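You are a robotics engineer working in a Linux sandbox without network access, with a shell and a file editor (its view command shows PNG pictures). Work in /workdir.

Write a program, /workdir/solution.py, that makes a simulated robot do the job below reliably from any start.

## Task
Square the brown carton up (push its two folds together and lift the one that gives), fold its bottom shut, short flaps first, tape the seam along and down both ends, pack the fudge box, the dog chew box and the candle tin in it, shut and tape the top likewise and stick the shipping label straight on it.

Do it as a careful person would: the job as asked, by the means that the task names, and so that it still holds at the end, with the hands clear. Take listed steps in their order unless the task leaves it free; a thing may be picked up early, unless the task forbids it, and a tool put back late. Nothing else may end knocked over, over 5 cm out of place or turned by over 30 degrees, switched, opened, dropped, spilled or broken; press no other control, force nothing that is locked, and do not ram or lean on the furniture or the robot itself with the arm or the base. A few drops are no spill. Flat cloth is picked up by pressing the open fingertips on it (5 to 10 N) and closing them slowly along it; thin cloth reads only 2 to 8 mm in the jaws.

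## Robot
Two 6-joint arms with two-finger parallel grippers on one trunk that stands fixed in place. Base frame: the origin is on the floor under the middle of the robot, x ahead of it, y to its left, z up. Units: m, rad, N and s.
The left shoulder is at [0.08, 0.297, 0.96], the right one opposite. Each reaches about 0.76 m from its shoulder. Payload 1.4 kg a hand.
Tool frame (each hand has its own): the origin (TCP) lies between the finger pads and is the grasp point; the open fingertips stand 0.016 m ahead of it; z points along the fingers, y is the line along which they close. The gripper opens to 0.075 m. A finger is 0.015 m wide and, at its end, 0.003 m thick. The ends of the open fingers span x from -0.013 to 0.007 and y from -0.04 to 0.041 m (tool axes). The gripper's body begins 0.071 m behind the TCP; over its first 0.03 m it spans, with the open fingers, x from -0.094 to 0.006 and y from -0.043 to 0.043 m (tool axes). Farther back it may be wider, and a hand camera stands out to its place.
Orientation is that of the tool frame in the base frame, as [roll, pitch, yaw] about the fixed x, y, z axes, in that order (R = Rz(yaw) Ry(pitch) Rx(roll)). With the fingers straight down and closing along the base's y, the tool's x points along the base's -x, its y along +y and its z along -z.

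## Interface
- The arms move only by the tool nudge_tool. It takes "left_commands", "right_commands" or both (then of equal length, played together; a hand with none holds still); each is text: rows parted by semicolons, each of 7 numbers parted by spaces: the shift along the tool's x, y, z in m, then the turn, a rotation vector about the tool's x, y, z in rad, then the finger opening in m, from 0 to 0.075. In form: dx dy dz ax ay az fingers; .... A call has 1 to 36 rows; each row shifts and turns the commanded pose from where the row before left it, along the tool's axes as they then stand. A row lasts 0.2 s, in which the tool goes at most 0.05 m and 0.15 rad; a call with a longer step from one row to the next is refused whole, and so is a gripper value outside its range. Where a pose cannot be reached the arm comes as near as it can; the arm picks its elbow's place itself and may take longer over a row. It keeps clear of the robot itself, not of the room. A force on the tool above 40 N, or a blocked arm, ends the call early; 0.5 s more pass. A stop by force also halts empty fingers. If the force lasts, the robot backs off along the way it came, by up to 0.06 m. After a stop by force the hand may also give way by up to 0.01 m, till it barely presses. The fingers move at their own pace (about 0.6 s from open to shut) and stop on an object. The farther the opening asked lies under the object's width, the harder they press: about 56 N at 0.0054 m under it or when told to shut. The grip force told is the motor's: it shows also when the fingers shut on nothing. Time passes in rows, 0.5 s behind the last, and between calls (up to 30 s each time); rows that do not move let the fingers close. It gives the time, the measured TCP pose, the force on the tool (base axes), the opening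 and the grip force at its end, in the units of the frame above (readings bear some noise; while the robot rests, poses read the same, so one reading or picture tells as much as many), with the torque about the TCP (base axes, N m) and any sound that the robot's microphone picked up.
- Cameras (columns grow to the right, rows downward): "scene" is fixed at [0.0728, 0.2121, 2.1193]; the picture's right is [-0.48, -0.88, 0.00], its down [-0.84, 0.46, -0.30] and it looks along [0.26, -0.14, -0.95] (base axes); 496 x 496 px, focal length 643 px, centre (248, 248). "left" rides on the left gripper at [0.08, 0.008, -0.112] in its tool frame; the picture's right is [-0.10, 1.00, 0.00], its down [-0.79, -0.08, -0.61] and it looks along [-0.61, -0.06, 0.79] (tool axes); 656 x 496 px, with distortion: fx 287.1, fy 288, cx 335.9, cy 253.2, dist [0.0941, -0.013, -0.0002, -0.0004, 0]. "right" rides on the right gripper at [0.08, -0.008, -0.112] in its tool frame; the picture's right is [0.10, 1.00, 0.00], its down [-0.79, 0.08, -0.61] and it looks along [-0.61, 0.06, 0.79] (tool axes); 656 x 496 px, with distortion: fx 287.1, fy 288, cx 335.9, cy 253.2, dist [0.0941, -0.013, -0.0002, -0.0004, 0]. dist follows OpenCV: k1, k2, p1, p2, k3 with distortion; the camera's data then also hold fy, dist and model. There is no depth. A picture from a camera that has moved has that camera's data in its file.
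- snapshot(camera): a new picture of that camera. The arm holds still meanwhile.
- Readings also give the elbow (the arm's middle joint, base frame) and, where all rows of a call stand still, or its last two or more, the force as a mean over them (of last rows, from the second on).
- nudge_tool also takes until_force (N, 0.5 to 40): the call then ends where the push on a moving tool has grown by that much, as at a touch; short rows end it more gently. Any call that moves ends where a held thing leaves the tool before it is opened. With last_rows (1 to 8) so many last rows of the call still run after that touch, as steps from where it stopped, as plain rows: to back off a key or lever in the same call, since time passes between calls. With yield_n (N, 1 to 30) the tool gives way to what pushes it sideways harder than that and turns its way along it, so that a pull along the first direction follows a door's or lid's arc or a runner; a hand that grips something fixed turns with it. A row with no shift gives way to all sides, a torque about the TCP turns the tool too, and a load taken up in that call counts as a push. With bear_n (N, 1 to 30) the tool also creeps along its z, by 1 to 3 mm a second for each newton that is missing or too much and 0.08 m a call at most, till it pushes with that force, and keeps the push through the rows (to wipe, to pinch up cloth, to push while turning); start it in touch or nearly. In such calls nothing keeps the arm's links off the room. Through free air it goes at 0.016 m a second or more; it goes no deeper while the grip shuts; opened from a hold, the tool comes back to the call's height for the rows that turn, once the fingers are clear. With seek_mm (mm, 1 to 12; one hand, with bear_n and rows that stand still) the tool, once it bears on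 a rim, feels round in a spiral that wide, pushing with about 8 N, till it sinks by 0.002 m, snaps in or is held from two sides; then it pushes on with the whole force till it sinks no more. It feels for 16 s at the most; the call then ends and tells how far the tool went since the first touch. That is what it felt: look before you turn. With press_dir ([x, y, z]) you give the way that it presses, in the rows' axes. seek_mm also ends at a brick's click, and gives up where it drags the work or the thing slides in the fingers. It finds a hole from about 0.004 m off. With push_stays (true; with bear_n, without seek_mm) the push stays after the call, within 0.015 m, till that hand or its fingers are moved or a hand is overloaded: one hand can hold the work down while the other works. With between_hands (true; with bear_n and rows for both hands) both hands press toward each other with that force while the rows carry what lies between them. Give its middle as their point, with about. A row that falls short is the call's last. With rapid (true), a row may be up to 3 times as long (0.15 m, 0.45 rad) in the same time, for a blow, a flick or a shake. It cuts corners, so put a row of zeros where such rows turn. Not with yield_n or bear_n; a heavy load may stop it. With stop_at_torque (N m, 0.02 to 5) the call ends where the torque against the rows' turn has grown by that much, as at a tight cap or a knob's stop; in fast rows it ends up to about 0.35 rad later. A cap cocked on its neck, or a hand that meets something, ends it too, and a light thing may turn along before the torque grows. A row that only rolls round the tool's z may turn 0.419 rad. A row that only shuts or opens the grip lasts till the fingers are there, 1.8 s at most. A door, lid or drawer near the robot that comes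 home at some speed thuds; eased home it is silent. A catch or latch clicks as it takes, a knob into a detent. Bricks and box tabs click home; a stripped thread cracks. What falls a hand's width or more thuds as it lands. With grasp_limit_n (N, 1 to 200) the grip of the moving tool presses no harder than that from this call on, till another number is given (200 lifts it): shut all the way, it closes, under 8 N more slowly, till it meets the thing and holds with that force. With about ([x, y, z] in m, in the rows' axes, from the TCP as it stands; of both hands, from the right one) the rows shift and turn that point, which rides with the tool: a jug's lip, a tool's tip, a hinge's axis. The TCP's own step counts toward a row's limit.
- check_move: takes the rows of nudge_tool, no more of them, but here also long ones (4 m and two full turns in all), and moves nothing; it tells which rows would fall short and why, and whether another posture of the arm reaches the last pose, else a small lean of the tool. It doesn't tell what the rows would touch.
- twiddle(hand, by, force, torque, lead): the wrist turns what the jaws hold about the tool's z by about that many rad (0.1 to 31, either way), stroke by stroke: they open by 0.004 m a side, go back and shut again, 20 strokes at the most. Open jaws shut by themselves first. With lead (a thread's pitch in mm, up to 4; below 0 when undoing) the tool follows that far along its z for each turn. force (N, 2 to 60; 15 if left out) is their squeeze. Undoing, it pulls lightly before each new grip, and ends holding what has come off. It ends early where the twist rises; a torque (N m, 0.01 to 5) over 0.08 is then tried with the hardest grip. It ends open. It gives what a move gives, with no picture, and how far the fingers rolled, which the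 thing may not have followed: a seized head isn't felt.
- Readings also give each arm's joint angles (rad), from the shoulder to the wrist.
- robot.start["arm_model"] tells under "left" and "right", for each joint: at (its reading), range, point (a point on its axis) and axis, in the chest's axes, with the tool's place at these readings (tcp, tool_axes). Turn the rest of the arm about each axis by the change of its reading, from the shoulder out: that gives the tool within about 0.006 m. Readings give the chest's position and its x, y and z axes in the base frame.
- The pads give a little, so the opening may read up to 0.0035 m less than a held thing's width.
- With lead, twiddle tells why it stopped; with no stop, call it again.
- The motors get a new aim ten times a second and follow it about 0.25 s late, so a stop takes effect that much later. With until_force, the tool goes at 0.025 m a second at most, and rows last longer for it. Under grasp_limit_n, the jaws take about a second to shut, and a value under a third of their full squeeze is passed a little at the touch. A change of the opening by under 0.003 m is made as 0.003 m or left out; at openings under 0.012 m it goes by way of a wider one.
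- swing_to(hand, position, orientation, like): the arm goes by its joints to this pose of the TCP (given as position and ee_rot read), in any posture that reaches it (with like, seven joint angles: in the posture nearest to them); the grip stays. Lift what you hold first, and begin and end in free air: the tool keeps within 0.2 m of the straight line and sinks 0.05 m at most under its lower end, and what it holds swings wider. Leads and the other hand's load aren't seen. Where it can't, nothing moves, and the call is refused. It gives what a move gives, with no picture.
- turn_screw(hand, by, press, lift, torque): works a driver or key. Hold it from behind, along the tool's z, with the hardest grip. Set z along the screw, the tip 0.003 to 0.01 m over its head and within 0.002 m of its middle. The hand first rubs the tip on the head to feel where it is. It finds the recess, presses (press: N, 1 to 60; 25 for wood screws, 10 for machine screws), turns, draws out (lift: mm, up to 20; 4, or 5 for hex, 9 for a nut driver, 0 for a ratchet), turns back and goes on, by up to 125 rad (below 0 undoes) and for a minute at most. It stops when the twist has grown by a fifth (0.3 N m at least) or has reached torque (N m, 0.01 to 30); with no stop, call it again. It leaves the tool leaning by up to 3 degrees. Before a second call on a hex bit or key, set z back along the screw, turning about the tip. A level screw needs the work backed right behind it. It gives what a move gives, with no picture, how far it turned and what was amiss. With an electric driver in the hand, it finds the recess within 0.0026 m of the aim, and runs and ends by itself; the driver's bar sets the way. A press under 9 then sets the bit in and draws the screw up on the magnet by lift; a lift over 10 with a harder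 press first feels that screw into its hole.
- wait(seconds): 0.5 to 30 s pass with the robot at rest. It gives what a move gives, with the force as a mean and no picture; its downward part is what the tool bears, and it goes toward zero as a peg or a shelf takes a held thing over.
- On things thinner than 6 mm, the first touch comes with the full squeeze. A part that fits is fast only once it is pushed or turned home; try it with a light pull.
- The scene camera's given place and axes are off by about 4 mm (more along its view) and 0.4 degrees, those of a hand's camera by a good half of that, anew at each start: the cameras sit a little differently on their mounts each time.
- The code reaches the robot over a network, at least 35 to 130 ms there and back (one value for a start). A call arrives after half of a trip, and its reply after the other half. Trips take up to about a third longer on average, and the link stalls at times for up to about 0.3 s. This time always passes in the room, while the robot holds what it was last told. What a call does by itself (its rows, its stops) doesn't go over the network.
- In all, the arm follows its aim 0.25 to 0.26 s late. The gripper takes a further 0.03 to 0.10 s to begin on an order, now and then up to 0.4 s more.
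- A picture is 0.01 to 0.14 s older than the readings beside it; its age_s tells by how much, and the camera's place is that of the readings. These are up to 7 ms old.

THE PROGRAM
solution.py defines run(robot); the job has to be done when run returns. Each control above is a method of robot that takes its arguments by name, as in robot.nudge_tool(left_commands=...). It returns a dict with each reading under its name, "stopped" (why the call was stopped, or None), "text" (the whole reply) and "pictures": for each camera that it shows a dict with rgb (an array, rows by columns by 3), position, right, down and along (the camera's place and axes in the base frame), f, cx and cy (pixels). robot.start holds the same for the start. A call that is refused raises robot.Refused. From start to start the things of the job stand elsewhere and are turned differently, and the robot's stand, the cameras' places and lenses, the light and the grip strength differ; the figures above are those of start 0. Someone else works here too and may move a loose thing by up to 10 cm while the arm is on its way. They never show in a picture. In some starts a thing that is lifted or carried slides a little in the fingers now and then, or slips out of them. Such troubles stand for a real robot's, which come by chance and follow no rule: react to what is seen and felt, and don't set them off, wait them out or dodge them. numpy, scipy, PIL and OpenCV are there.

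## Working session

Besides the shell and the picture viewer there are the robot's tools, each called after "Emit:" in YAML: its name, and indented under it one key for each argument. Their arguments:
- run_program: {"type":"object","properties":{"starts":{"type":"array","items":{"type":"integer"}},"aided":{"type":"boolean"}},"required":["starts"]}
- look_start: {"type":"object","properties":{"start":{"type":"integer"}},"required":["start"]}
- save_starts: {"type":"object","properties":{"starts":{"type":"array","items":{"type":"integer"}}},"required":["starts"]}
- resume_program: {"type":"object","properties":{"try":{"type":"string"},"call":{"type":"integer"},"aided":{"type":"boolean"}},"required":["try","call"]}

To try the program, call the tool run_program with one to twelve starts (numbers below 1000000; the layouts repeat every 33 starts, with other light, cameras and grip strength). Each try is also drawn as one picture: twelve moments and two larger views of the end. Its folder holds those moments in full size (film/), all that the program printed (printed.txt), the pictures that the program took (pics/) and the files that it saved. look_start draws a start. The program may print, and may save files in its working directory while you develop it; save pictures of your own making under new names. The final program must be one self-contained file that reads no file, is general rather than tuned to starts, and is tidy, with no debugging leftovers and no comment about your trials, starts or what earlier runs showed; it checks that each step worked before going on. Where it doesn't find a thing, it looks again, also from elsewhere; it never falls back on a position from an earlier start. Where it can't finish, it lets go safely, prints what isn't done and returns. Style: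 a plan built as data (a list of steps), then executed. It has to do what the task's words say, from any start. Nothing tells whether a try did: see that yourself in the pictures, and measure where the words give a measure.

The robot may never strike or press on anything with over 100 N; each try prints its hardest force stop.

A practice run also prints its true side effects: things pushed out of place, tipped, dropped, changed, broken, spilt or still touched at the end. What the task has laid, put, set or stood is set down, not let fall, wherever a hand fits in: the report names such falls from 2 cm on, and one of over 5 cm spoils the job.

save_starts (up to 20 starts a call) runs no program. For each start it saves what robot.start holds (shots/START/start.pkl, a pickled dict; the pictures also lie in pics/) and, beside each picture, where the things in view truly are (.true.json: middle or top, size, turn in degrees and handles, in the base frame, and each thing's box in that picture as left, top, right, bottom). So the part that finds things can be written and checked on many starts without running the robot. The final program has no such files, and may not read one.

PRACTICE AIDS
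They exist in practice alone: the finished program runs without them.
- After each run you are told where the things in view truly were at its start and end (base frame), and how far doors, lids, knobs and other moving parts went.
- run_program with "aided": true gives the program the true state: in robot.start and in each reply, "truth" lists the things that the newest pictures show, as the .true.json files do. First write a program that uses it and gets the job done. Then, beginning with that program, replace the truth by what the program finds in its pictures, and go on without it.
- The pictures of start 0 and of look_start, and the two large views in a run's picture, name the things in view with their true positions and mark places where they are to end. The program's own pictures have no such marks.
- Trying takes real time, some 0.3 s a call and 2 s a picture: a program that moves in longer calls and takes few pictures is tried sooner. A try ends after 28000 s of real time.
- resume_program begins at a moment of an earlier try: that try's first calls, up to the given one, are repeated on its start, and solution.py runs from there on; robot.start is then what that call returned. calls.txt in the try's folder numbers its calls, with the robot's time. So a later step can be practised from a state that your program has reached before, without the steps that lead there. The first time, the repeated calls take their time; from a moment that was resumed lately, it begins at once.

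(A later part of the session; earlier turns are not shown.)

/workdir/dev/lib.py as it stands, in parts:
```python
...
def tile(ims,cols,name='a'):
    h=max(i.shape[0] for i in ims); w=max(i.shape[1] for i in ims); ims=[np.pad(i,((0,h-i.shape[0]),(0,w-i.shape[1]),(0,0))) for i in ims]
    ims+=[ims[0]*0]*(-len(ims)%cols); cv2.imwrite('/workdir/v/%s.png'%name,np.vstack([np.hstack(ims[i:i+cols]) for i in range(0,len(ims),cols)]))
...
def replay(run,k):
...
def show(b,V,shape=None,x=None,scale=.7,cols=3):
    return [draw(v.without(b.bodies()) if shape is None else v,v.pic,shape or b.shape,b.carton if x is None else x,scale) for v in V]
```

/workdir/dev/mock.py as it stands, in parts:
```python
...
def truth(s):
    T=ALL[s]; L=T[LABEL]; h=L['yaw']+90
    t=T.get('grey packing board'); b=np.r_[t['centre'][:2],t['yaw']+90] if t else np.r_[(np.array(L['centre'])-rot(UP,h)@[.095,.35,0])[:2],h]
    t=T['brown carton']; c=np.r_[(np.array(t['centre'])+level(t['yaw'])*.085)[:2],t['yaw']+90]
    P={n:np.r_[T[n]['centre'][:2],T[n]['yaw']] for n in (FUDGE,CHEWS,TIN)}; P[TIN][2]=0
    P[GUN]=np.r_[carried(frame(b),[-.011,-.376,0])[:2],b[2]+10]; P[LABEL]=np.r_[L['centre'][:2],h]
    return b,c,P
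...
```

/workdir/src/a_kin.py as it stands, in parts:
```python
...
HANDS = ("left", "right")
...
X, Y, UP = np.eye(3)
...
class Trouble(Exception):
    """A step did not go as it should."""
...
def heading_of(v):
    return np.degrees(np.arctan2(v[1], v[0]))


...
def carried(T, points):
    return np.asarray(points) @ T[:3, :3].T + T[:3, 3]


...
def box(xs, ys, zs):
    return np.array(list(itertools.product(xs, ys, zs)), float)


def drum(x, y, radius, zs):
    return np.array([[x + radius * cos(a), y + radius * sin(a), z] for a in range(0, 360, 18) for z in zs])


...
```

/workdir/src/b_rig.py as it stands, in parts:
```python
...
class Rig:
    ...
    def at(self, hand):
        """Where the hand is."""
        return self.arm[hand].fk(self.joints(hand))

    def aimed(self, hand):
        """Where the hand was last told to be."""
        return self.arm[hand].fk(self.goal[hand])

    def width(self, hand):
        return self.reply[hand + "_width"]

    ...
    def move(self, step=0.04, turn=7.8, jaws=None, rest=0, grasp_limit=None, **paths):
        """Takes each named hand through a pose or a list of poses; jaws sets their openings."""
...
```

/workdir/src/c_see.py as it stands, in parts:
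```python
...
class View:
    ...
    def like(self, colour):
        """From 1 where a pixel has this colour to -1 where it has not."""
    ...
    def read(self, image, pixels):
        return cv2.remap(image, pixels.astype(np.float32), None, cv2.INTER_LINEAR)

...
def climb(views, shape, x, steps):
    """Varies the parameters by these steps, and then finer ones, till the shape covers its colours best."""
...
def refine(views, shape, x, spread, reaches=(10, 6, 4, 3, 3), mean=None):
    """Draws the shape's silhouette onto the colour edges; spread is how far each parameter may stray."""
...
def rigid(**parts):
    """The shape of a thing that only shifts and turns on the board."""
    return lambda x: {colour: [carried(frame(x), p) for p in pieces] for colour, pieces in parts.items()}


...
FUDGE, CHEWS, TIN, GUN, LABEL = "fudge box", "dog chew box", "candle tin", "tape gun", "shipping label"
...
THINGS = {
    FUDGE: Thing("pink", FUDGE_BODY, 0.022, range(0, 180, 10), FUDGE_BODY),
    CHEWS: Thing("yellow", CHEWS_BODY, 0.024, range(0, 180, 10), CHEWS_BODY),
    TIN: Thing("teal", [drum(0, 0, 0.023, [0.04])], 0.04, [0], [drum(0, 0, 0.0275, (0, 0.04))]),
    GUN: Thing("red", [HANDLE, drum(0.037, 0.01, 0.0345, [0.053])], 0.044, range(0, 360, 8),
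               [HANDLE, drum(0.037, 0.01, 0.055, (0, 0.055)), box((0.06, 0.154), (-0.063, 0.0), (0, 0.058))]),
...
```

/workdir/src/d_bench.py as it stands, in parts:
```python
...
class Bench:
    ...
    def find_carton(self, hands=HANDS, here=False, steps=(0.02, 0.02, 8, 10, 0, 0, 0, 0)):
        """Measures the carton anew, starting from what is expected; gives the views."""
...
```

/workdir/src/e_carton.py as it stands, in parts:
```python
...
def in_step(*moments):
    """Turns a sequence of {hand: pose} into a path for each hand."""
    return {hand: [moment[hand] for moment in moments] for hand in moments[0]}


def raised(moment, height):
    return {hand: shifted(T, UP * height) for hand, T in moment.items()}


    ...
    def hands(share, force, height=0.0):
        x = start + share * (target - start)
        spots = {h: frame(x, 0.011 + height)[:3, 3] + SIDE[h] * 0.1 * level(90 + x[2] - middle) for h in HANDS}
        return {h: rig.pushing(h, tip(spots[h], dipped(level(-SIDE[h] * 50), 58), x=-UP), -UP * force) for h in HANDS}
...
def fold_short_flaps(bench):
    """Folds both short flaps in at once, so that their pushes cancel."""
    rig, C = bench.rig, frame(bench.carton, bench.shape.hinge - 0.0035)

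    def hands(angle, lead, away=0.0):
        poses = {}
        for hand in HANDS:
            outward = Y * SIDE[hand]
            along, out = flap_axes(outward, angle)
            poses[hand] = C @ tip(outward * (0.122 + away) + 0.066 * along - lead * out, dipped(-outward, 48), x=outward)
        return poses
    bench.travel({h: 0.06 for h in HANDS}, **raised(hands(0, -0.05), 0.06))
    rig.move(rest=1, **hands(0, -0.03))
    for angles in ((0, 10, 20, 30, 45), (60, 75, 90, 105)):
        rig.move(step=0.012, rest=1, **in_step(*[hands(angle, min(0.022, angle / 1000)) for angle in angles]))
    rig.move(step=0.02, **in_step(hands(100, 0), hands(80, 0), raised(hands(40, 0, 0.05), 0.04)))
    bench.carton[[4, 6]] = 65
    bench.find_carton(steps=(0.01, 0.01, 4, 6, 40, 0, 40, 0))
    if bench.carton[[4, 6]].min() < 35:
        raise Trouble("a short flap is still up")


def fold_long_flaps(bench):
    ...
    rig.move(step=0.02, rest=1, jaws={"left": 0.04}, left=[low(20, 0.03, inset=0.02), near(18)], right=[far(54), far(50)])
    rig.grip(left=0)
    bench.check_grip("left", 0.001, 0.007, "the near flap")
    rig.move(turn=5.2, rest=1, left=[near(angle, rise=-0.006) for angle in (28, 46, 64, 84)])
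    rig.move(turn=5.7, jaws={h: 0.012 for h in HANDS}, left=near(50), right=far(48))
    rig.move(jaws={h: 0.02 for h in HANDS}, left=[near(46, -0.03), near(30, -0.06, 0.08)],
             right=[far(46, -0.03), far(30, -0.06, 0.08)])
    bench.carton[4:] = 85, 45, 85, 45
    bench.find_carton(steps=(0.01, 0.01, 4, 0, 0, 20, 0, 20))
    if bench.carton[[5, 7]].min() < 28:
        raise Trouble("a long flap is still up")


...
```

```bash
cd /workdir; cat dev/wrap.py dev/mk.sh dev/last.sh dev/lib.py dev/t42.py dev/mock.py
```

```text
# ================= dev wrapper
import pickle, glob, traceback, time
_log = open('log.txt', 'w')
def log(*a): print(*a, file=_log, flush=True)
def ints(v, k=1): return ','.join('%d' % round(x) for x in np.asarray(v, float) * k)
TRUTH, CK, LOOKS, PICS, DEV = {}, {}, [], {}, dict(G=np.eye(4), prev={}, B=None, pending=[])
class Proxy:
    def __init__(s, robot): s.r, s.Refused, s.start, s.n = robot, robot.Refused, dict(robot.start), 0
    def __getattr__(s, name):
        f = getattr(s.r, name)
        def call(**kw):
            s.n += 1; r = f(**kw)
            for t in r.get('truth') or []: TRUTH[t['name']] = t
            if name == 'snapshot':
                p = r['pictures'][kw['camera']]; cv2.imwrite('%03d%s.png' % (s.n, kw['camera'][0]), p['rgb'][..., ::-1])
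                PICS[s.n] = {k: v for k, v in p.items() if k != 'rgb'}
            elif r.get('heard') and (VERBOSE or 'rip' not in str(r['heard'])): log('   heard', s.n, str(r['heard'])[:60])
            return r
        return call
def dump(b):
    r = b.rig
    return copy.deepcopy(dict(model={h: vars(a) for h, a in r.model.items()}, arm={h: vars(a) for h, a in r.arm.items()}, carm={h: vars(a) for h, a in b.calibration.arm.items()}, mount=b.calibration.mount,
        rig={k: v for k, v in vars(r).items() if k not in ('robot', 'reply', 'model', 'arm')}, shape='flat' if b.shape is FLAT else 'lying' if b.shape is lying else b.shape.hinge,
        bench={k: v for k, v in vars(b).items() if k not in ('rig', 'calibration', 'shape')}, n=r.robot.n, truth=TRUTH, G=DEV['G']))
def restore(b, d):
    def arms(D):
        out = {h: Arm.__new__(Arm) for h in D}
        for h in D: vars(out[h]).update(D[h])
        return out
    b.rig.model, b.rig.arm = arms(d['model']), arms(d['arm']); b.calibration = Calibration(b.rig.model); b.calibration.arm = arms(d['carm']); b.calibration.mount = d['mount']
    vars(b.rig).update(d['rig']); vars(b).update(copy.deepcopy(d['bench'])); b.shape = {'flat': FLAT, 'lying': lying}.get(d['shape']) or Standing(d['shape'])
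    b.rig.robot.n = d['n']; TRUTH.update(d['truth']); DEV['G'] = d['G']
def mapped(p, h):
    return np.r_[carried(DEV['G'], p)[:2], h + heading_of(DEV['G'][:3, 0])]
def true_carton(shape):
    t = TRUTH.get('brown carton')
    if not t: return None
    c, u = np.array(t['centre']), level(t['yaw']); fw = np.cross(UP, u); now = lambda n: TRUTH.get('brown carton ' + n, {}).get('now', np.nan); W = now('right wall')
    if shape is FLAT: return mapped(c + u * .085, t['yaw'] + 90)
    if shape is lying: return np.r_[mapped(c, t['yaw'] + 90), W]
    inv = shape.hinge == INVERTED; end = ' bottom flap' if inv else ' top flap'
    return np.r_[mapped(c + (u * cos(W) + fw * sin(W)) * .085 * (1 if inv else -1), t['yaw'] + 90), W if inv else 180 - W, [now(n + end) for n in (('left', 'front', 'right', 'back') if inv else ('left', 'back', 'right', 'front'))]]
def scaled(x): return ints(np.nan_to_num(np.asarray(x) * np.r_[1000, 1000, np.ones(len(x) - 2)], nan=999))
def wrapm(cls, name):
    def deco(f):
        old = getattr(cls, name); setattr(cls, name, lambda self, *a, **k: f(old, self, *a, **k))
    return deco
@wrapm(Bench, 'shoot')
def _(old, b, cam):
    s = old(b, cam); s.view.meta = dict(n=b.rig.robot.n, cam=cam, joints=s.joints, widths=s.widths, pic=PICS[b.rig.robot.n]); return s
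_refine = refine
def refine(views, *a, **k):
    DEV['fit'] = f = _refine(views, *a, **k); return f
def record(b, kind, views, arg):
    LOOKS.append(dict(kind=kind, arg=arg, state=dump(b), views=[v.meta for v in views])); pickle.dump(LOOKS, open('looks.pkl', 'wb'))
@wrapm(Bench, 'fit_carton')
def _(old, b, views, *a):
    record(b, 'carton', views, a); ok = old(b, views, *a); f = DEV['fit']; t = true_carton(b.shape)
    log('  #%d carton%s' % (len(LOOKS) - 1, '' if ok else ' FAIL'), scaled(f.x), 's%.2f d%.1f' % (f.support, doubt(f) * 1000), *(['err', scaled(f.x - t)] if t is not None else [])); return ok
@wrapm(Bench, 'spot')
def _(old, b, name, views, *a):
    record(b, 'thing', views, name); ok = old(b, name, views, *a); f = DEV['fit']; t = TRUTH.get('red tape gun' if name == GUN else name); e = []
    if t: e = f.x - mapped(t['centre'], t['yaw'] + 90 * (name == LABEL)); e[2] = wrap(e[2], 180) * (name != TIN); e = ['err', scaled(e)]
    log('  #%d %s%s' % (len(LOOKS) - 1, name[:3], '' if ok else ' FAIL'), scaled(f.x), 's%.2f d%.1f' % (f.support, doubt(f) * 1000), *e); return ok
@wrapm(Calibration, 'solve')
def _(old, c, S, carton, board):
    out = old(c, S, carton, board); DEV['G'] = np.eye(4); t = true_carton(FLAT)
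    if t is not None: DEV['G'] = frame(out[0]) @ inverse(frame(t))
    log('  calib', scaled(out[0]), scaled(out[1]), 'mis', ints(out[2]), 'sup', ints([s.fit.support for s in S], 10), 'gauge', t is not None and scaled(out[0] - t)); return out
def state(b, tag):
    def changed(key, text):
        if DEV['prev'].get(key) == text: return ''
        DEV['prev'][key] = text; return ' ' + key + text
    s = '   %d %s' % (b.rig.robot.n, tag)
    for key, n in (('C', 'brown carton'), ('G', 'red tape gun'), ('L', LABEL), ('Fu', FUDGE), ('Do', CHEWS), ('Ti', TIN)):
        c = TRUTH.get(n)
        if c: s += changed(key, '[%s y%.0f t%s]' % (ints(c['centre'], 1000), c.get('yaw'), c.get('tilt')))
    for n, t in sorted(TRUTH.items(), key=lambda a: a[0].split()[::-1]):
        if 'now' in t and 'back wall' not in n and 'left wall' not in n:
            w = n.split()[2:]; s += changed(''.join(x[0] for x in w[:2]) if len(w) == 3 else 'W', '=%d' % round(t['now']))
    return s
@wrapm(Rig, 'move')
def _(old, r, *a, **k):
    try: old(r, *a, **k)
    finally:
        if DEV['step'] in VERBOSE or 'all' in VERBOSE:
            f = [f for f in traceback.extract_stack() if f.name not in ('_', '<lambda>', 'grip', 'settle')][-1]; s = state(DEV['B'], f.name[:6])
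            for h in HANDS:
                if h in k: s += ' |%s e%s w%.0f' % (h[0], ints(r.at(h)[:3, 3] - r.aimed(h)[:3, 3], 1000), r.width(h) * 1000)
            log(s)
def spy(name, show):
    old = globals()[name]
    def f(*a, **k):
        out = old(*a, **k); log('  ' + name, show(out, *a)); return out
    globals()[name] = f
spy('tape_cover', lambda o, b, v: (record(b, 'tape', v, None), np.round(o, 2))[1])
spy('carry', lambda o, b, n, g, t: n + ' ' + scaled(t))
spy('take_gun', lambda o, b: ints(DEV['fit'].x, 1000) + ' s%.2f' % DEV['fit'].support)
spy('check_label', lambda o, b, *a: scaled(DEV['fit'].x) + ' s%.2f' % DEV['fit'].support)
_Trouble_init = Trouble.__init__
def _ti(s, m): log('  TROUBLE', str(m)[:230]); _Trouble_init(s, m)
Trouble.__init__ = _ti
_perform, _Bench, _run = perform, Bench.__init__, run
def _init(b, robot):
    if RESUME:
        s0 = pickle.load(open('/workdir/shots/0/start.pkl', 'rb')); robot.start['arm_model'] = s0['arm_model']; robot.start['chest position'] = s0['chest position']
    _Bench(b, robot); DEV['B'] = b
    for t in robot.start.get('truth') or []: TRUTH[t['name']] = t
    if RESUME: restore(b, pickle.load(open(glob.glob('/workdir/runs/%s*/ck.pkl' % RESUME)[0], 'rb'))[FIRST - 1])
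Bench.__init__ = _init
class Done(Exception): pass
def perform(b, step):
    k = DEV['k'] = DEV.get('k', -1) + 1; DEV['step'] = k
    if k < FIRST: return None
    if k > LAST: raise Done()
    t0 = time.process_time(); log('== %d %s' % (k, step.words)); out = _perform(b, step)
    log(state(b, 'END t%.0f cpu%.0f' % (b.rig.reply['clock'], time.process_time() - t0)))
    CK[k] = dump(b); pickle.dump(CK, open('ck.pkl', 'wb')); return out
def run(robot):
    try: _run(Proxy(robot))
    except Done: pass
    except Exception: log(traceback.format_exc()[-900:])
#!/bin/bash
# mk.sh final | mk.sh RUN|- FIRST LAST "[verbose steps]" [extra.py]
cd /workdir
python3 - "$@" <<'P'
import sys,glob,re,pickle
src=''
for f in sorted(glob.glob('src/*.py')):
    t=re.sub(r'^from \w+ import \*\n\s*','',open(f).read()); src+=('\n\n' if src else '')+t
a=sys.argv[1:]
if a[0]!='final':
    src+='\nRESUME,FIRST,LAST,VERBOSE=%r,%s,%s,%s\n'%(None if a[0]=='-' else a[0],a[1],a[2],a[3] if len(a)>3 else '[]')+open('dev/wrap.py').read()
    if len(a)>4: src+=open(a[4]).read()
    if a[0]!='-':
        d=glob.glob('runs/%s*'%a[0])[0]; print(d[5:],'call',pickle.load(open(d+'/ck.pkl','rb'))[int(a[1])-1]['n'])
open('solution.py','w').write(src); compile(src,'s','exec'); print(src.count('\n'),'lines')
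P
#!/bin/bash
cd /workdir/runs; cd $(ls -d * | tail -1); ln -sfn $(pwd) /workdir/L; basename $(pwd); cat log.txt
import sys; sys.path.insert(0,'/workdir/src')
from h_plan import *
import pickle,glob,time
np.set_printoptions(precision=1,suppress=True,linewidth=170)
S0=pickle.load(open('/workdir/shots/0/start.pkl','rb')); MODEL={h:Arm(S0,h) for h in HANDS}
def reading(r,h): return pose(r[h+'_position'],Rotation.from_euler('xyz',r[h+'_ee_rot']).as_matrix())
def joints(r,h): return MODEL[h].ik(reading(r,h),np.array(r[h+'_joint angles'])[JOINTS])[0]
def camera_of(f): return {'l':'left','r':'right','s':'scene'}[f.split('/')[-1][2]]
def mask(v,cam,r,ARM=MODEL):
    for h in HANDS:
        q=joints(r,h); P=hand_pieces(ARM[h].fk(q),r[h+'_width'])
        v.free=v.without(P[:3] if h==cam else P+link_pieces(ARM[h],q)).free
    if cam!='scene': v.free[335:]=0
def draw(v,rgb,shape,x,scale=1):
    im=cv2.undistort(rgb['rgb'],v.K,np.array(rgb.get('dist',np.zeros(5))))[...,::-1].copy(); im[v.free==0]//=2
    for c,pieces in shape(x).items():
        mix,n,d,hit=edges(v,c,pieces,3); uv=mix@v.project(np.vstack(pieces))
        for p,k,e in zip(uv,hit,d): cv2.circle(im,tuple(int(round(a)) for a in p),1,(0,255,0) if k and abs(e)<1.5 else (255,0,255),-1)
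    return cv2.resize(im,None,fx=scale,fy=scale,interpolation=cv2.INTER_AREA)
def tile(ims,cols,name='a'):
    h=max(i.shape[0] for i in ims); w=max(i.shape[1] for i in ims); ims=[np.pad(i,((0,h-i.shape[0]),(0,w-i.shape[1]),(0,0))) for i in ims]
    ims+=[ims[0]*0]*(-len(ims)%cols); cv2.imwrite('/workdir/v/%s.png'%name,np.vstack([np.hstack(ims[i:i+cols]) for i in range(0,len(ims),cols)]))
def calibrated(s):
    SG,c,b,cal,C,B,grey=pickle.load(open('/tmp/sg%d.pkl'%s,'rb')); return cal,C,B,grey
def loadview(f,cal,grey):
    d=pickle.load(open(f,'rb')); cam=camera_of(f); v=View(d['pic'],grey.get(cam))
    v.place=cal.place(cam,v.place,None if cam=='scene' else joints(d['last'],cam)); mask(v,cam,d['last'],cal.arm); v.pic=d['pic']; v.truth={t['name']:t for t in d['truth'] or []}; v.last=d['last']; v.cam=cam
    return v
class NoRobot:
    start=S0; n=0
def replay(run,k):
    D=glob.glob('/workdir/runs/%s*'%run)[0]; L=pickle.load(open(D+'/looks.pkl','rb'))[k]; d=L['state']; b=Bench(NoRobot())
    def arms(X):
        out={h:Arm.__new__(Arm) for h in X}
        for h in X: vars(out[h]).update(X[h])
        return out
    b.rig.model,b.rig.arm=arms(d['model']),arms(d['arm']); b.calibration=Calibration(b.rig.model); b.calibration.arm=arms(d['carm']); b.calibration.mount=d['mount']
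    vars(b.rig).update(d['rig']); vars(b).update(d['bench']); b.shape={'flat':FLAT,'lying':lying}.get(d['shape']) or Standing(d['shape']); V=[]
    for m in L['views']:
        pic=dict(m['pic'],rgb=cv2.imread('%s/%03d%s.png'%(D,m['n'],m['cam'][0]))[...,::-1].copy())
        v=b.develop(Shot(m['cam'],View(pic,b.grey[m['cam']]),m['joints'],m['widths'])); v.pic=pic; V.append(v)
    b.truth=d['truth']; b.G=d['G']
    return b,V,L
def show(b,V,shape=None,x=None,scale=.7,cols=3):
    return [draw(v.without(b.bodies()) if shape is None else v,v.pic,shape or b.shape,b.carton if x is None else x,scale) for v in V]
from lib import *
ims=[]
for k in eval(sys.argv[2]):
    b,V,L=replay(sys.argv[1],k); FIT=[]
    import d_bench
    def rf(*a,**kw): f=refine(*a,**kw); FIT.append(f); return f
    d_bench.refine=rf
    if L['kind']=='carton':
        ok=b.fit_carton(V,*L['arg']); f=FIT[-1]; ims+=show(b,V,x=f.x,scale=float(sys.argv[3]) if len(sys.argv)>3 else .7)
    elif L['kind']=='thing':
        n=L['arg']; ok=b.spot(n,V); f=FIT[-1]; ims+=show(b,V[-3:],rigid(**{THINGS[n].colour:THINGS[n].pieces}),f.x)
    print(k,ok,f.x*np.r_[1000,1000,np.ones(len(f.x)-2)],'%.2f'%f.support)
tile(ims,3)
from lib import *
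from t27 import ALL
import h_plan, g_tape, f_goods, e_carton, d_bench, collections
NAME={FUDGE:FUDGE,CHEWS:CHEWS,TIN:TIN,GUN:'red tape gun',LABEL:LABEL}
def truth(s):
    T=ALL[s]; L=T[LABEL]; h=L['yaw']+90
    t=T.get('grey packing board'); b=np.r_[t['centre'][:2],t['yaw']+90] if t else np.r_[(np.array(L['centre'])-rot(UP,h)@[.095,.35,0])[:2],h]
    t=T['brown carton']; c=np.r_[(np.array(t['centre'])+level(t['yaw'])*.085)[:2],t['yaw']+90]
    P={n:np.r_[T[n]['centre'][:2],T[n]['yaw']] for n in (FUDGE,CHEWS,TIN)}; P[TIN][2]=0
    P[GUN]=np.r_[carried(frame(b),[-.011,-.376,0])[:2],b[2]+10]; P[LABEL]=np.r_[L['centre'][:2],h]
    return b,c,P
class Fake:
    Refused=KeyError
    def __init__(s): s.start=dict(S0); s.n=0; s.rows=0
    def nudge_tool(s,**k):
        s.n+=1; r=dict(B.rig.reply); r['stopped']=None; s.rows+=len(next(v for a,v in k.items() if 'comm' in a).split(';'))
        for h in HANDS:
            T=B.rig.sent[h]; q=np.zeros(7); q[JOINTS]=B.rig.goal[h]
            r[h+'_position']=T[:3,3]; r[h+'_ee_rot']=Rotation.from_matrix(T[:3,:3]).as_euler('xyz'); r[h+'_joint angles']=q; r[h+'_width']=B.rig.opening[h]
        return r
    def wait(s,seconds): return B.rig.reply
REP=collections.OrderedDict(); STEP=['']; NP=[0]
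def rep(kind,val):
    k=(STEP[0],kind); REP[k]=max(REP.get(k,-9e9),val)
def caller():
    import inspect
    return [f.function for f in inspect.stack(0)[2:8] if f.function not in('move','trace','grip','settle','roll','travel')][0]
_trace=Rig.trace
def slim(arm,q):
    T,p,_=arm.chain(q); ends=[*p[1:],carried(T,[-.044,0,-.11])]
    ball=np.vstack([.024*box(*[(-1,1)]*3),.04*np.eye(3),-.04*np.eye(3)])
    return [np.vstack([a+ball,b+ball]) for a,b in zip(ends,ends[1:])]
def trace(self,paths,step,turn):
    out=_trace(self,paths,step,turn); who=caller(); STEP[0]=CUR[0]+'.'+who if who!=CUR[0] else who
    for h in paths:
        d,a=gap(self.arm[h].fk(out[h][-1]),paths[h][-1])
        if who not in('watch','survey','park'):
            if d>.003: rep(h[0]+' short',d*1000)
            if a>4: rep(h[0]+' lean',a)
        elif d>.02 or a>15: rep(h[0]+' lean',a)
        dq=np.abs(np.diff(np.array([self.goal[h]]+out[h]),axis=0)).max()
        if dq>.45: rep(h[0]+' jump',dq*57)
    if not CHECK: return out
    n=len(next(iter(out.values()))); b=B.board if B.board is not None else TR[0]
    leaf=np.array([[b[0]+.225,b[1]+y,.74] for y in(-.35,.35)]+[[b[0]+.35,b[1]+y,1.0] for y in(-.35,.35)])
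    stand=box((-.2,.15),(-.5,.5),(.8,.88)); brd=box((.2,.9),(-1,1),(.7,BOARD))
    for k in list(range(1,n-1,2))+[n-1]:
        P={}
        for h in HANDS:
            q=out[h][k] if h in out else self.goal[h]; T=self.arm[h].fk(q)
            P[h]=hand_pieces(T,self.opening[h] or .02*(h=='right' and B.gun_grasp is not None))+slim(self.arm[h],q)
            if h=='right' and B.gun_grasp is not None: P[h]+=[carried(T@inverse(B.gun_grasp),p) for p in THINGS[GUN].body]
        d=room(P['left'][2:9],P['right'][2:9])
        if d<.03: rep('arms',-d*1000)
        for h in out:
            for nm,O in [('leaf',[leaf]),('stand',[stand])]+[(nm[:3],body(nm,x)) for nm,x in B.places.items() if nm!=HELD[0] and not(nm==GUN and B.gun_grasp is not None) and not (nm==LABEL and who=='stick_label')]:
                d=room(P[h][:4]+P[h][5:],O)
                if d<.004: rep(h[0]+'-'+nm,-d*1000)
            if room(P[h][2:4]+P[h][5:9],[brd])<.004: rep(h[0]+'-board',0)
            if who in('watch','park','survey','pick','carry','pack','take_gun','lay_gun_down') or 'travel' in [f.function for f in __import__('inspect').stack(0)[1:4]]:
                d=room(P[h][2*(who=='pack'):4]+P[h][5:],B.carton_body()[who=='pack':])
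                if d<.004: rep(h[0]+'-carton',-d*1000)
    return out
Rig.trace=trace
def first_sight(self,shot): return TR[0],TR[1]
Bench.first_sight=first_sight
def shoot(self,c): NP[0]+=1
Bench.shoot=shoot; Bench.look=lambda s,*c:[shoot(s,x) for x in c]
def survey(self):
    try: _survey(self)
    except AttributeError: pass
    self.board,self.carton,self.places=TR[0],TR[1],{k:v.copy() for k,v in TR[2].items()}
_survey=Bench.survey
Bench.spot=lambda s,n,v:True; Bench.fit_carton=lambda s,v,st:True; Bench.check_grip=lambda *a:None
def is_packed(bench,name):
    bench.watch([GOODS[name].hand],carried(frame(bench.carton),[0,GOODS[name].berth[1],.04]),(-.02,.1,.36)); return True
f_goods.is_packed=is_packed; g_tape.tape_cover=lambda b,v:[1]; g_tape.climb=lambda v,s,x,st:x; g_tape.refine=lambda v,s,x,*a,**k:Fit(x,0,1)
HELD=[None]; CUR=['']; MOVES=[]
_pick=pick
def pick2(b,n,*a): HELD[0]=n; return _pick(b,n,*a)
f_goods.pick=g_tape.pick=pick2
_carry=carry
def carry2(b,n,g,t): MOVES.append('%s %d'%(n[:3],np.linalg.norm((t-b.places[n])[:2])*1000)); return _carry(b,n,g,t)
f_goods.carry=g_tape.carry=carry2
_drag=drag
def drag2(b,t): MOVES.append('drag'); _drag(b,t)
f_goods.drag=drag2
def go(s,upto=99,check=True):
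    global B,TR,CHECK
    CHECK=check; TR=truth(s); B=Bench(Fake()); REP.clear(); MOVES.clear(); NP[0]=0; t0=time.time()
    for st in PLAN[:upto]:
        CUR[0]=st.action.__name__; HELD[0]=None
        try: (survey if st is PLAN[0] else st.action)(B,*st.arguments)
        except Trouble as e: print('  TROUBLE',st.words,e); break
    by=collections.OrderedDict()
    for (a,k),v in REP.items(): by.setdefault(a,[]).append('%s %d'%(k,abs(v)))
    print(s,'b',(TR[0][:2]*1000).astype(int),'calls',B.rig.robot.n,'rows',B.rig.robot.rows,'pics',NP[0],'t%d'%(time.time()-t0),MOVES,' | '.join(a+': '+', '.join(v) for a,v in by.items()),flush=True)
if __name__=='__main__':
    for s in eval(sys.argv[1]): go(s,*[eval(a) for a in sys.argv[2:]])
```

```bash
cd /workdir/dev; cat ../runs/083_start11/log.txt; python3 t42.py 083 [0] .8
```

```text
== 5 fold the short bottom flaps
  #0 carton 428,-74,1,89,61,2,0,-2 s0.44 d0.5 err 3,-1,0,0,4,1,-60,-2
  TROUBLE a short flap is still up
   78 END t145 cpu1 C[344,-70,884 y-90 t90] G[439,-466,777 y10 t0] L[545,260,823 y-90 t0] Fu[310,240,766 y-86 t0] Do[412,270,768 y-174 t0] Ti[315,-355,768 y-90 t0] bb=1 fb=0 lb=57 rb=60 bt=1 ft=0 lt=0 rt=0 W=89
0 True [428.3 -73.9   0.6  89.1  60.6   1.6   0.2  -1.6] 0.44
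```

View /workdir/v/a.png

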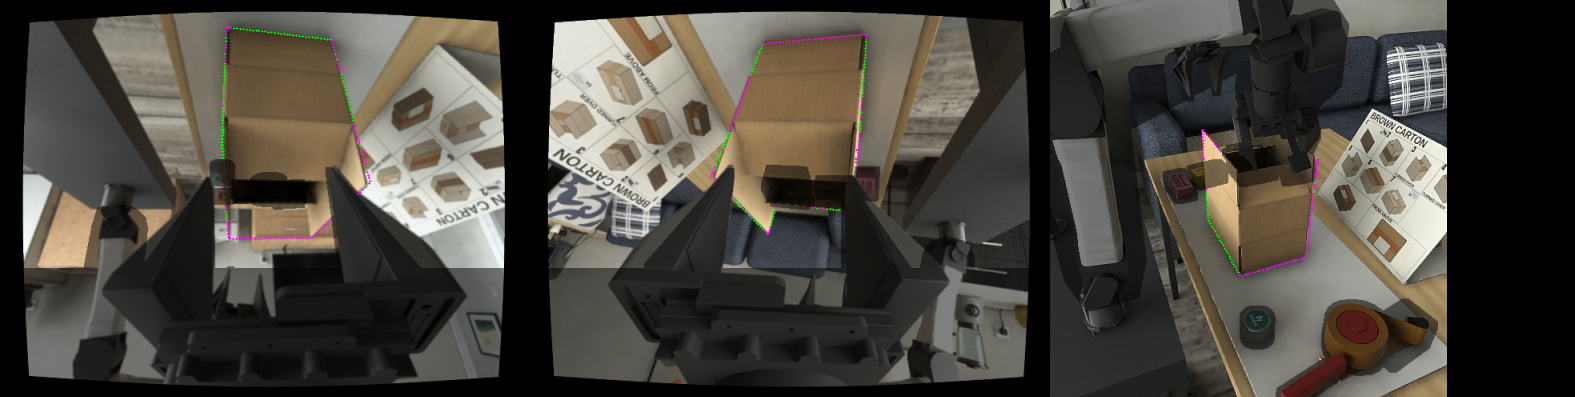

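```bash
cd /workdir/dev; cat t43.py; cat > t43.py <<'E'
from lib import *
b,V,L=replay(sys.argv[1],int(sys.argv[2])); c=sys.argv[3] if len(sys.argv)>3 else 'brown'
ims=[]
for v in V: ims.append(cv2.resize(cv2.cvtColor(((v.like(c)+1)*127).astype(np.uint8),cv2.COLOR_GRAY2BGR),None,fx=.7,fy=.7))
tile(ims,3); print(b.grey)
E
python3 t43.py 083 0
```

```text
from lib import *
ims=[]
for k in (8,10):
    b,V,L=replay('082',k)
    for v in V:
        m=v.like('brown'); im=cv2.cvtColor(((m+1)*127).astype(np.uint8),cv2.COLOR_GRAY2BGR)[:340]; ims.append(cv2.resize(im,None,fx=.7,fy=.7,interpolation=cv2.INTER_AREA))
tile(ims,3)
v=V[0]; rgb=cv2.undistort(v.pic['rgb'],v.K,np.array(v.pic['dist']))
for n,(x,y) in dict(over=(420,110),over2=(243,70),card=(350,50),dark=(320,125),wood=(440,25),wood2=(180,120),wood3=(310,195),cab=(330,225),leaf=(520,150)).items(): print(n,rgb[y-2:y+3,x-2:x+3].mean((0,1)),v.tint[y-2:y+3,x-2:x+3].mean((0,1))*100)
print(v.grey*100)
{'scene': array([-0. ,  0.1], dtype=float32), 'left': array([-0.,  0.], dtype=float32), 'right': array([0., 0.], dtype=float32)}
```

View /workdir/v/a.png

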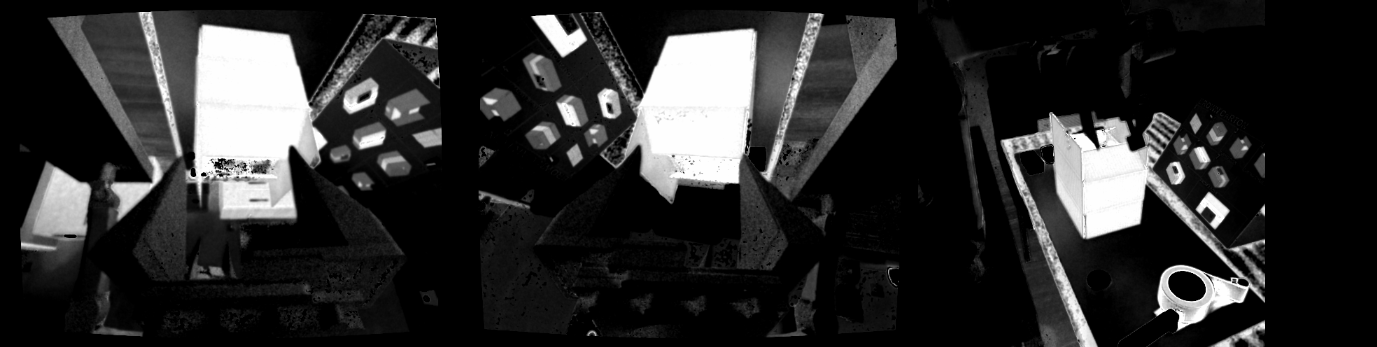

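```bash
cd /workdir; python3 - <<'E'
import re
p='src/b_rig.py'; s=open(p).read()
s=s.replace('''    def width(self, hand):''','''    def lag(self, hand):
        """How far the fingertips are held back from where they were told to be."""
        return np.linalg.norm(carried(self.at(hand), 0.016 * UP) - carried(self.aimed(hand), 0.016 * UP))

    def width(self, hand):''')
open(p,'w').write(s)
p='src/e_carton.py'; s=open(p).read()
s=s.replace('''    rig.move(step=0.02, **in_step(hands(100, 0), hands(80, 0), raised(hands(40, 0, 0.05), 0.04)))
    bench.carton[[4, 6]] = 65
    bench.find_carton(steps=(0.01, 0.01, 4, 6, 40, 0, 40, 0))
    if bench.carton[[4, 6]].min() < 35:
        raise Trouble("a short flap is still up")
''','''    jammed = max(map(rig.lag, HANDS)) > 0.05
    rig.move(step=0.02, **in_step(hands(100, 0), hands(80, 0), raised(hands(40, 0, 0.05), 0.04)))
    if not jammed:
        bench.carton[[4, 6]] = 60
    bench.find_carton(steps=(0.01, 0.01, 4, 6, 0, 0, 0, 0))
    if jammed:
        raise Trouble("the short flaps jam")
''')
s=s.replace('''    bench.find_carton(steps=(0.01, 0.01, 4, 0, 0, 20, 0, 20))
    if bench.carton[[5, 7]].min() < 28:
        raise Trouble("a long flap is still up")
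''','''    bench.find_carton(steps=(0.01, 0.01, 4, 0, 0, 0, 0, 0))
''')
open(p,'w').write(s)
E
dev/mk.sh 082 5 9 "[5,6,7,8]"
```

```text
082_start11 call 69
1663 lines
```

Emit:
resume_program:
  try: "082_start11"
  call: 69
  aided: true

```text
start 11: the program ran to its end; ended at 272 s after 91 calls; force stops 0; side effects: none; picture: runs/084_start11/film.png
truly, at the start (base frame, m): brown carton middle [0.425, -0.005, 0.75], turned -90.0 degrees; fudge box middle [0.31, 0.24, 0.766], turned -86.0 degrees; brown carton inside top [0.38, -0.005, 0.836], turned -90.0 degrees; dog chew box middle [0.418, 0.236, 0.768], turned -146.0 degrees; candle tin middle [0.315, -0.355, 0.768], turned -90.0 degrees; shipping label middle [0.545, 0.26, 0.823], turned -90.0 degrees; brown carton left bottom flap middle [0.335, 0.03, 0.757], turned to 0.0 degrees (shut 90.0, open 0.0); brown carton back bottom flap middle [0.331, -0.175, 0.76], turned to 0.0 degrees (shut 90.0, open 0.0); brown carton front bottom flap middle [0.331, -0.005, 0.75], turned to 0.0 degrees (shut 90.0, open 0.0); brown carton left wall middle [0.425, 0.03, 0.757], turned to 2.0 degrees (shut 90.0, open 0.0); label feeder middle [0.571, 0.26, 0.785], turned -90.0 degrees; brown carton right bottom flap middle [0.335, -0.21, 0.753], turned to -0.0 degrees (shut 90.0, open 0.0); brown carton back wall middle [0.425, -0.175, 0.76], turned to 178.0 degrees (shut 90.0, open 0.0); brown carton left top flap middle [0.515, 0.03, 0.757], turned to 0.0 degrees (shut 90.0, open 0.0); grey packing board middle [0.45, -0.09, 0.744], turned -90.0 degrees; brown carton right wall middle [0.425, -0.21, 0.753], turned to 2.0 degrees (shut 90.0, open 0.0)
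truly, at the end (base frame, m): brown carton middle [0.385, -0.181, 0.884], turned -37.0 degrees; fudge box middle [0.31, 0.24, 0.766], turned -86.0 degrees; dog chew box middle [0.412, 0.27, 0.768], turned -174.0 degrees; candle tin middle [0.315, -0.355, 0.768], turned -90.0 degrees; shipping label middle [0.545, 0.26, 0.823], turned -90.0 degrees; label feeder middle [0.571, 0.26, 0.785], turned -90.0 degrees; brown carton back wall middle [0.489, -0.041, 0.884], turned to 90.2 degrees (shut 90.0, open 0.0); brown carton back bottom flap middle [0.473, -0.063, 0.969], turned to 38.5 degrees (shut 90.0, open 0.0); brown carton left wall middle [0.339, -0.038, 0.884], turned to 89.8 degrees (shut 90.0, open 0.0); brown carton left bottom flap middle [0.374, -0.064, 0.934], turned to 86.1 degrees (shut 90.0, open 0.0); brown carton front bottom flap middle [0.4, -0.16, 0.97], turned to 36.4 degrees (shut 90.0, open 0.0); brown carton back top flap middle [0.488, -0.042, 0.791], turned to 0.8 degrees (shut 90.0, open 0.0); brown carton left top flap middle [0.339, -0.038, 0.795], turned to 0.0 degrees (shut 90.0, open 0.0); red tape gun middle [0.439, -0.466, 0.777], turned 10.0 degrees; brown carton right bottom flap middle [0.5, -0.158, 0.934], turned to 86.4 degrees (shut 90.0, open 0.0); grey packing board middle [0.45, -0.09, 0.744], turned -90.0 degrees
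truly, parts that move: brown carton left bottom flap turns from 90 (shut) to 0 (open) degrees: 0 at the start, 0 to 111.5 on the way, 86.1 at the end; brown carton back bottom flap turns from 90 (shut) to 0 (open) degrees: 0 at the start, 0 to 78.2 on the way, 38.5 at the end; brown carton front bottom flap turns from 90 (shut) to 0 (open) degrees: 0 at the start, -0.8 to 78.2 on the way, 36.4 at the end; brown carton left wall turns from 90 (shut) to 0 (open) degrees: 2 at the start, 2 to 92.1 on the way, 89.8 at the end; brown carton right bottom flap turns from 90 (shut) to 0 (open) degrees: -0 at the start, -0 to 117 on the way, 86.4 at the end; brown carton back wall turns from 90 (shut) to 0 (open) degrees: 178 at the start, 87.9 to 178 on the way, 90.2 at the end; brown carton left top flap turns from 90 (shut) to 0 (open) degrees: 0 at the start, 0 to 0 on the way, 0 at the end; brown carton right wall turns from 90 (shut) to 0 (open) degrees: 2 at the start, 2 to 92.1 on the way, 89.8 at the end
Stopped, since the tape gun does not lie still. Not done: tape the bottom; turn the carton back; turn the carton over; pack the fudge box; pack the dog chew box; pack the candle tin; fold the short top flaps; fold the long top flaps; turn the carton for taping; tape the top; put the tape gun back; stick the label on; clear the hands.
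```

```bash
cd /workdir; dev/last.sh
```

```text
084_start11
== 5 fold the short bottom flaps
   70 travel C[344,-78,884 y-90 t90] G[439,-466,777 y10 t0] L[545,260,823 y-90 t0] Fu[310,240,766 y-86 t0] Do[412,270,768 y-174 t0] Ti[315,-355,768 y-90 t0] bb=1 fb=0 lb=0 rb=0 bt=1 ft=1 lt=0 rt=0 W=91 |l e0,-3,1 w60 |r e1,-2,2 w60
   71 fold_s |l e2,-2,0 w60 |r e0,-2,1 w60
   72 fold_s C[345,-71,884 y-89 t90] lb=52 rb=59 W=89 |l e1,15,7 w60 |r e4,-16,1 w60
   73 fold_s lb=112 rb=117 bt=2 ft=0 |l e6,-9,19 w60 |r e1,9,11 w60
   74 fold_s lb=57 rb=60 bt=1 |l e2,-1,-5 w60 |r e2,1,-1 w60
   75 travel |l e2,-4,-3 w75 |r e4,-1,-3 w75
  #0 carton 429,-74,1,89,61,2,56,-1 s0.48 d0.5 err 2,-1,0,0,4,1,-5,-1
   78 END t145 cpu1
== 6 fold the long bottom flaps
   79 travel |l e0,1,0 w40 |r e1,-1,-3 w0
   80 fold_l |l e0,1,2 w40 |r e-2,-3,-4 w0
   81 fold_l C[346,-71,884 y-89 t90] lb=87 rb=97 bt=2 |l e9,-8,17 w15 |r e3,1,8 w0
   82 fold_l C[349,-70,884 y-90 t90] fb=-1 lb=84 ft=-1 W=90 |l e8,-7,16 w3
   83 fold_l C[350,-75,884 y-91 t90] fb=40 lb=88 ft=0 W=92 |l e8,-8,15 w3
   84 fold_l C[350,-74,884 y-91 t90] fb=41 rb=91 |r e3,1,-4 w46
   85 fold_l C[350,-74,885 y-91 t90] bb=2 rb=89 |r e3,2,-3 w3
   86 fold_l C[347,-73,885 y-91 t89] bb=78 fb=26 lb=89 bt=1 W=90 |l e4,-8,14 w3 |r e4,0,16 w3
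   87 fold_l C[347,-73,884 y-92 t90] bb=62 fb=22 rb=88 ft=1 |l e-1,-2,2 w20 |r e2,0,0 w3
   88 fold_l C[344,-71,884 y-91 t90] bb=48 fb=17 lb=87 ft=0 |l e2,-2,2 w40 |r e1,0,1 w3
   89 fold_l C[343,-71,885 y-91 t89] fb=18 |l e1,-2,3 w3
   90 fold_l C[343,-72,885 y-91 t90] bb=49 fb=78 lb=89 rb=89 bt=0 ft=1 |l e1,-2,12 w3
   91 fold_l C[344,-69,884 y-92 t90] bb=41 fb=46 lb=87 rb=87 bt=1 |l e1,0,0 w12 |r e1,0,2 w13
   92 fold_l C[344,-65,884 y-93 t90] bb=38 fb=38 lb=86 rb=86 |l e0,-2,1 w20 |r e1,2,2 w20
   93 travel |l e2,0,-1 w75 |r e2,0,-2 w75
  #1 carton 427,-72,-2,90,85,45,85,42 s0.48 d0.4 err 1,-1,1,0,-1,7,-1,3
   96 END t186 cpu1
== 7 turn the carton for taping
   97 travel |l e2,0,0 w60 |r e3,-4,0 w60
   98 slide |l e0,1,5 w60 |r e1,0,0 w60
   99 slide C[342,-68,886 y-92 t90] bb=39 ft=0 |l e9,10,-2 w60 |r e-6,-9,-8 w60
   100 slide C[385,-180,887 y-37 t90] bb=40 fb=36 rb=87 |l e4,7,-5 w60 |r e6,-17,-4 w60
   101 slide C[385,-181,884 y-37 t90] bb=38 rb=86 |l e1,-1,-4 w60 |r e1,0,-5 w60
   102 travel |l e0,1,-1 w75 |r e2,0,-4 w75
  #2 carton 433,-114,53,91,74,46,85,39 s0.47 d0.5 err 0,0,0,1,-13,10,-1,0
   105 END t201 cpu1
== 8 tape the bottom
   106 travel |r e6,-2,3 w55
  #3 tap FAIL 437,-474,9 s0.44 d0.6 err -1,-7,-1
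   109 travel |l e3,0,-1 w75
   110 travel |r e0,-1,2 w75
  #4 tap FAIL 438,-470,11 s0.40 d0.7 err 0,-2,0
   113 travel |r e1,-2,0 w75
   114 travel |l e0,2,0 w75
  #5 tap 439,-465,9 s0.83 d0.9 err 2,2,-1
   117 travel |r e-1,-1,-3 w55
  #6 tap FAIL 433,-472,10 s0.39 d0.7 err -5,-4,0
   120 travel |l e4,1,-3 w75
   121 travel |r e-1,-1,-1 w75
  #7 tap FAIL 437,-470,10 s0.38 d0.7 err 0,-3,0
   124 travel |r e2,-3,-3 w75
   125 travel |l e1,0,2 w75
  #8 tap 439,-465,9 s0.83 d0.9 err 1,2,-1
   128 travel |r e2,3,-1 w55
  #9 tap FAIL 435,-471,10 s0.37 d0.6 err -3,-4,0
   131 travel |l e0,0,-3 w75
   132 travel |r e0,-1,1 w75
  #10 tap FAIL 438,-470,10 s0.42 d0.7 err 0,-2,0
   135 travel |r e2,-1,-2 w75
   136 travel |l e2,-1,4 w75
  #11 tap 439,-465,9 s0.83 d0.9 err 1,2,-1
   139 travel |r e0,-1,2 w55
  #12 tap FAIL 437,-473,9 s0.39 d0.6 err 0,-5,-1
   142 travel |l e1,-2,-3 w75
   143 travel |r e-1,-3,-2 w75
  #13 tap FAIL 437,-470,11 s0.38 d0.7 err 0,-2,0
   146 travel |r e3,-4,-2 w75
   147 travel |l e0,0,3 w75
  #14 tap 439,-465,9 s0.83 d0.9 err 1,2,-1
   150 travel |r e-1,0,0 w55
  #15 tap FAIL 435,-471,10 s0.37 d0.6 err -3,-4,0
   153 travel |l e5,-2,-1 w75
   154 travel |r e-1,-3,0 w75
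  #16 tap FAIL 437,-470,11 s0.37 d0.7 err 0,-3,0
   157 travel |r e0,-4,0 w75
   158 travel |l e4,0,3 w75
  #17 tap 439,-465,9 s0.83 d0.9 err 1,2,-1
  TROUBLE the tape gun does not lie still
   160 END t272 cpu5
```

```bash
cd /workdir/dev; python3 t42.py 084 [3,4,5] | cut -c1-100; python3 - <<'E'
from lib import *
ims=[]
for k in (3,4):
    b,V,L=replay('084',k); t=b.truth['red tape gun']; x=np.r_[carried(b.G,t['centre'])[:2],t['yaw']+heading_of(b.G[:3,0])]
    ims+=show(b,V[:1],rigid(red=THINGS[GUN].pieces),x,1.2)
tile(ims,2)
E
```

```text
3 False [ 436.7 -473.9    8.9] 0.44
4 False [ 437.6 -469.6   10.5] 0.40
5 True [ 438.9 -465.2    9.3] 0.83
```

View /workdir/v/a.png

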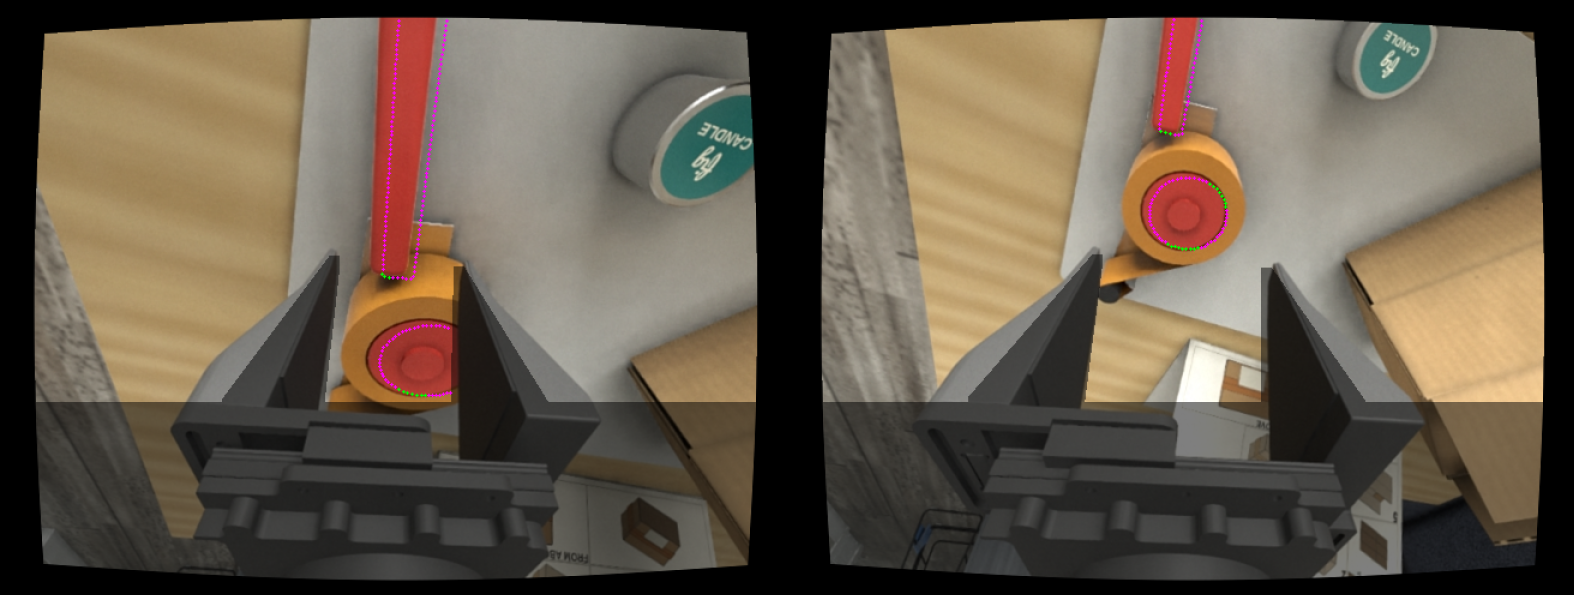

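```bash
cd /workdir/dev; cat ../runs/082_start11/log.txt | grep '#' | cut -c1-90; cat > t44.py <<'E'
from lib import *
VS=[]
for k in (3,4,5,6,9):
    b,V,L=replay('084',k); VS.append(([V[0]],b.places[GUN]))
VS.append(([V[1]],b.places[GUN]))
b2,V2,L=replay('082',3); VS.append((V2,b.places[GUN]))
def shp(x):
    y0,y1,z0,z1,xe,hx,hy,r,hz=x[4:]
    return rigid(red=[box((-0.152,xe),(y0,y1),(z0,z1))+[0,0,x[3]],drum(hx,hy,r,[hz+x[3]])])(x)
for V,x in VS:
    x0=np.r_[x,0,-.026,-.008,.014,.044,-.024,.037,.01,.0345,.053]
    x0=climb(V,shp,x0,np.r_[.004,.004,3,np.zeros(10)])
    f=refine(V,shp,x0,[.01,.01,5,.0001,.003,.003,.0001,.0001,.003,.0001,.0001,.004,.0001])
    print(f.x*np.r_[1000,1000,1,[1000]*10],'%.2f'%f.support)
E
python3 t44.py
```

```text
  #0 fud 305,238,94 s0.83 d0.4 err 0,0,0
  #1 dog 412,235,36 s0.70 d0.5 err -1,0,2
  #2 can 314,-355,0 s0.78 d0.5 err 1,1,0
  #3 tap 439,-465,9 s0.74 d0.5 err 1,2,-1
  #4 shi 540,262,1 s0.70 d0.8 err 0,2,0
  #5 dog 414,236,34 s0.99 d0.3 err 0,1,0
  #6 dog 408,271,6 s0.90 d0.3 err 1,3,0
  #7 carton 420,-92,0 s0.66 d0.4 err -2,-1,0
  #8 carton 480,-114,1,88 s0.59 d1.0 err 0,6,1,-3
  #9 carton 427,-73,0,90,3,2,-1,-3 s0.46 d1.0 err 2,4,0,-2,3,2,-1,-4
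  #10 carton FAIL 427,-68,0,89,65,4,65,-3 s0.45 d1.0 err 1,6,0,0,8,4,5,-4
  #11 carton FAIL 427,-68,0,84,60,0,65,-3 s0.38 d0.7 err 1,6,0,-6,3,0,4,-4
  #12 carton FAIL 426,-73,0,90,65,4,65,-3 s0.43 d0.8 err 1,0,0,1,8,4,5,-4
[ 436.2 -473.4   10.1    0.   -27.8   -6.3   14.    44.   -23.8   37.    10.    35.9   53. ] 0.95
[ 436.9 -471.8   10.4   -0.   -27.9   -6.2   14.    44.   -22.4   37.    10.    36.1   53. ] 0.95
[ 438.6 -465.4    9.4    0.   -26.    -8.    14.    44.   -24.    37.    10.    34.5   53. ] 0.00
[ 434.3 -472.2   10.4   -0.   -27.5   -6.2   14.    44.   -23.1   37.    10.    35.7   53. ] 0.94
[ 436.9 -472.    10.3    0.   -27.7   -6.3   14.    44.   -23.9   37.    10.    36.    53. ] 0.91
[ 438.2 -464.3    9.9    0.   -26.6   -7.3   14.    44.   -24.1   37.    10.    34.5   53. ] 0.85
[ 437.9 -464.2   10.1    0.   -26.9   -7.4   14.    44.   -23.8   37.    10.    36.    53. ] 0.74
```

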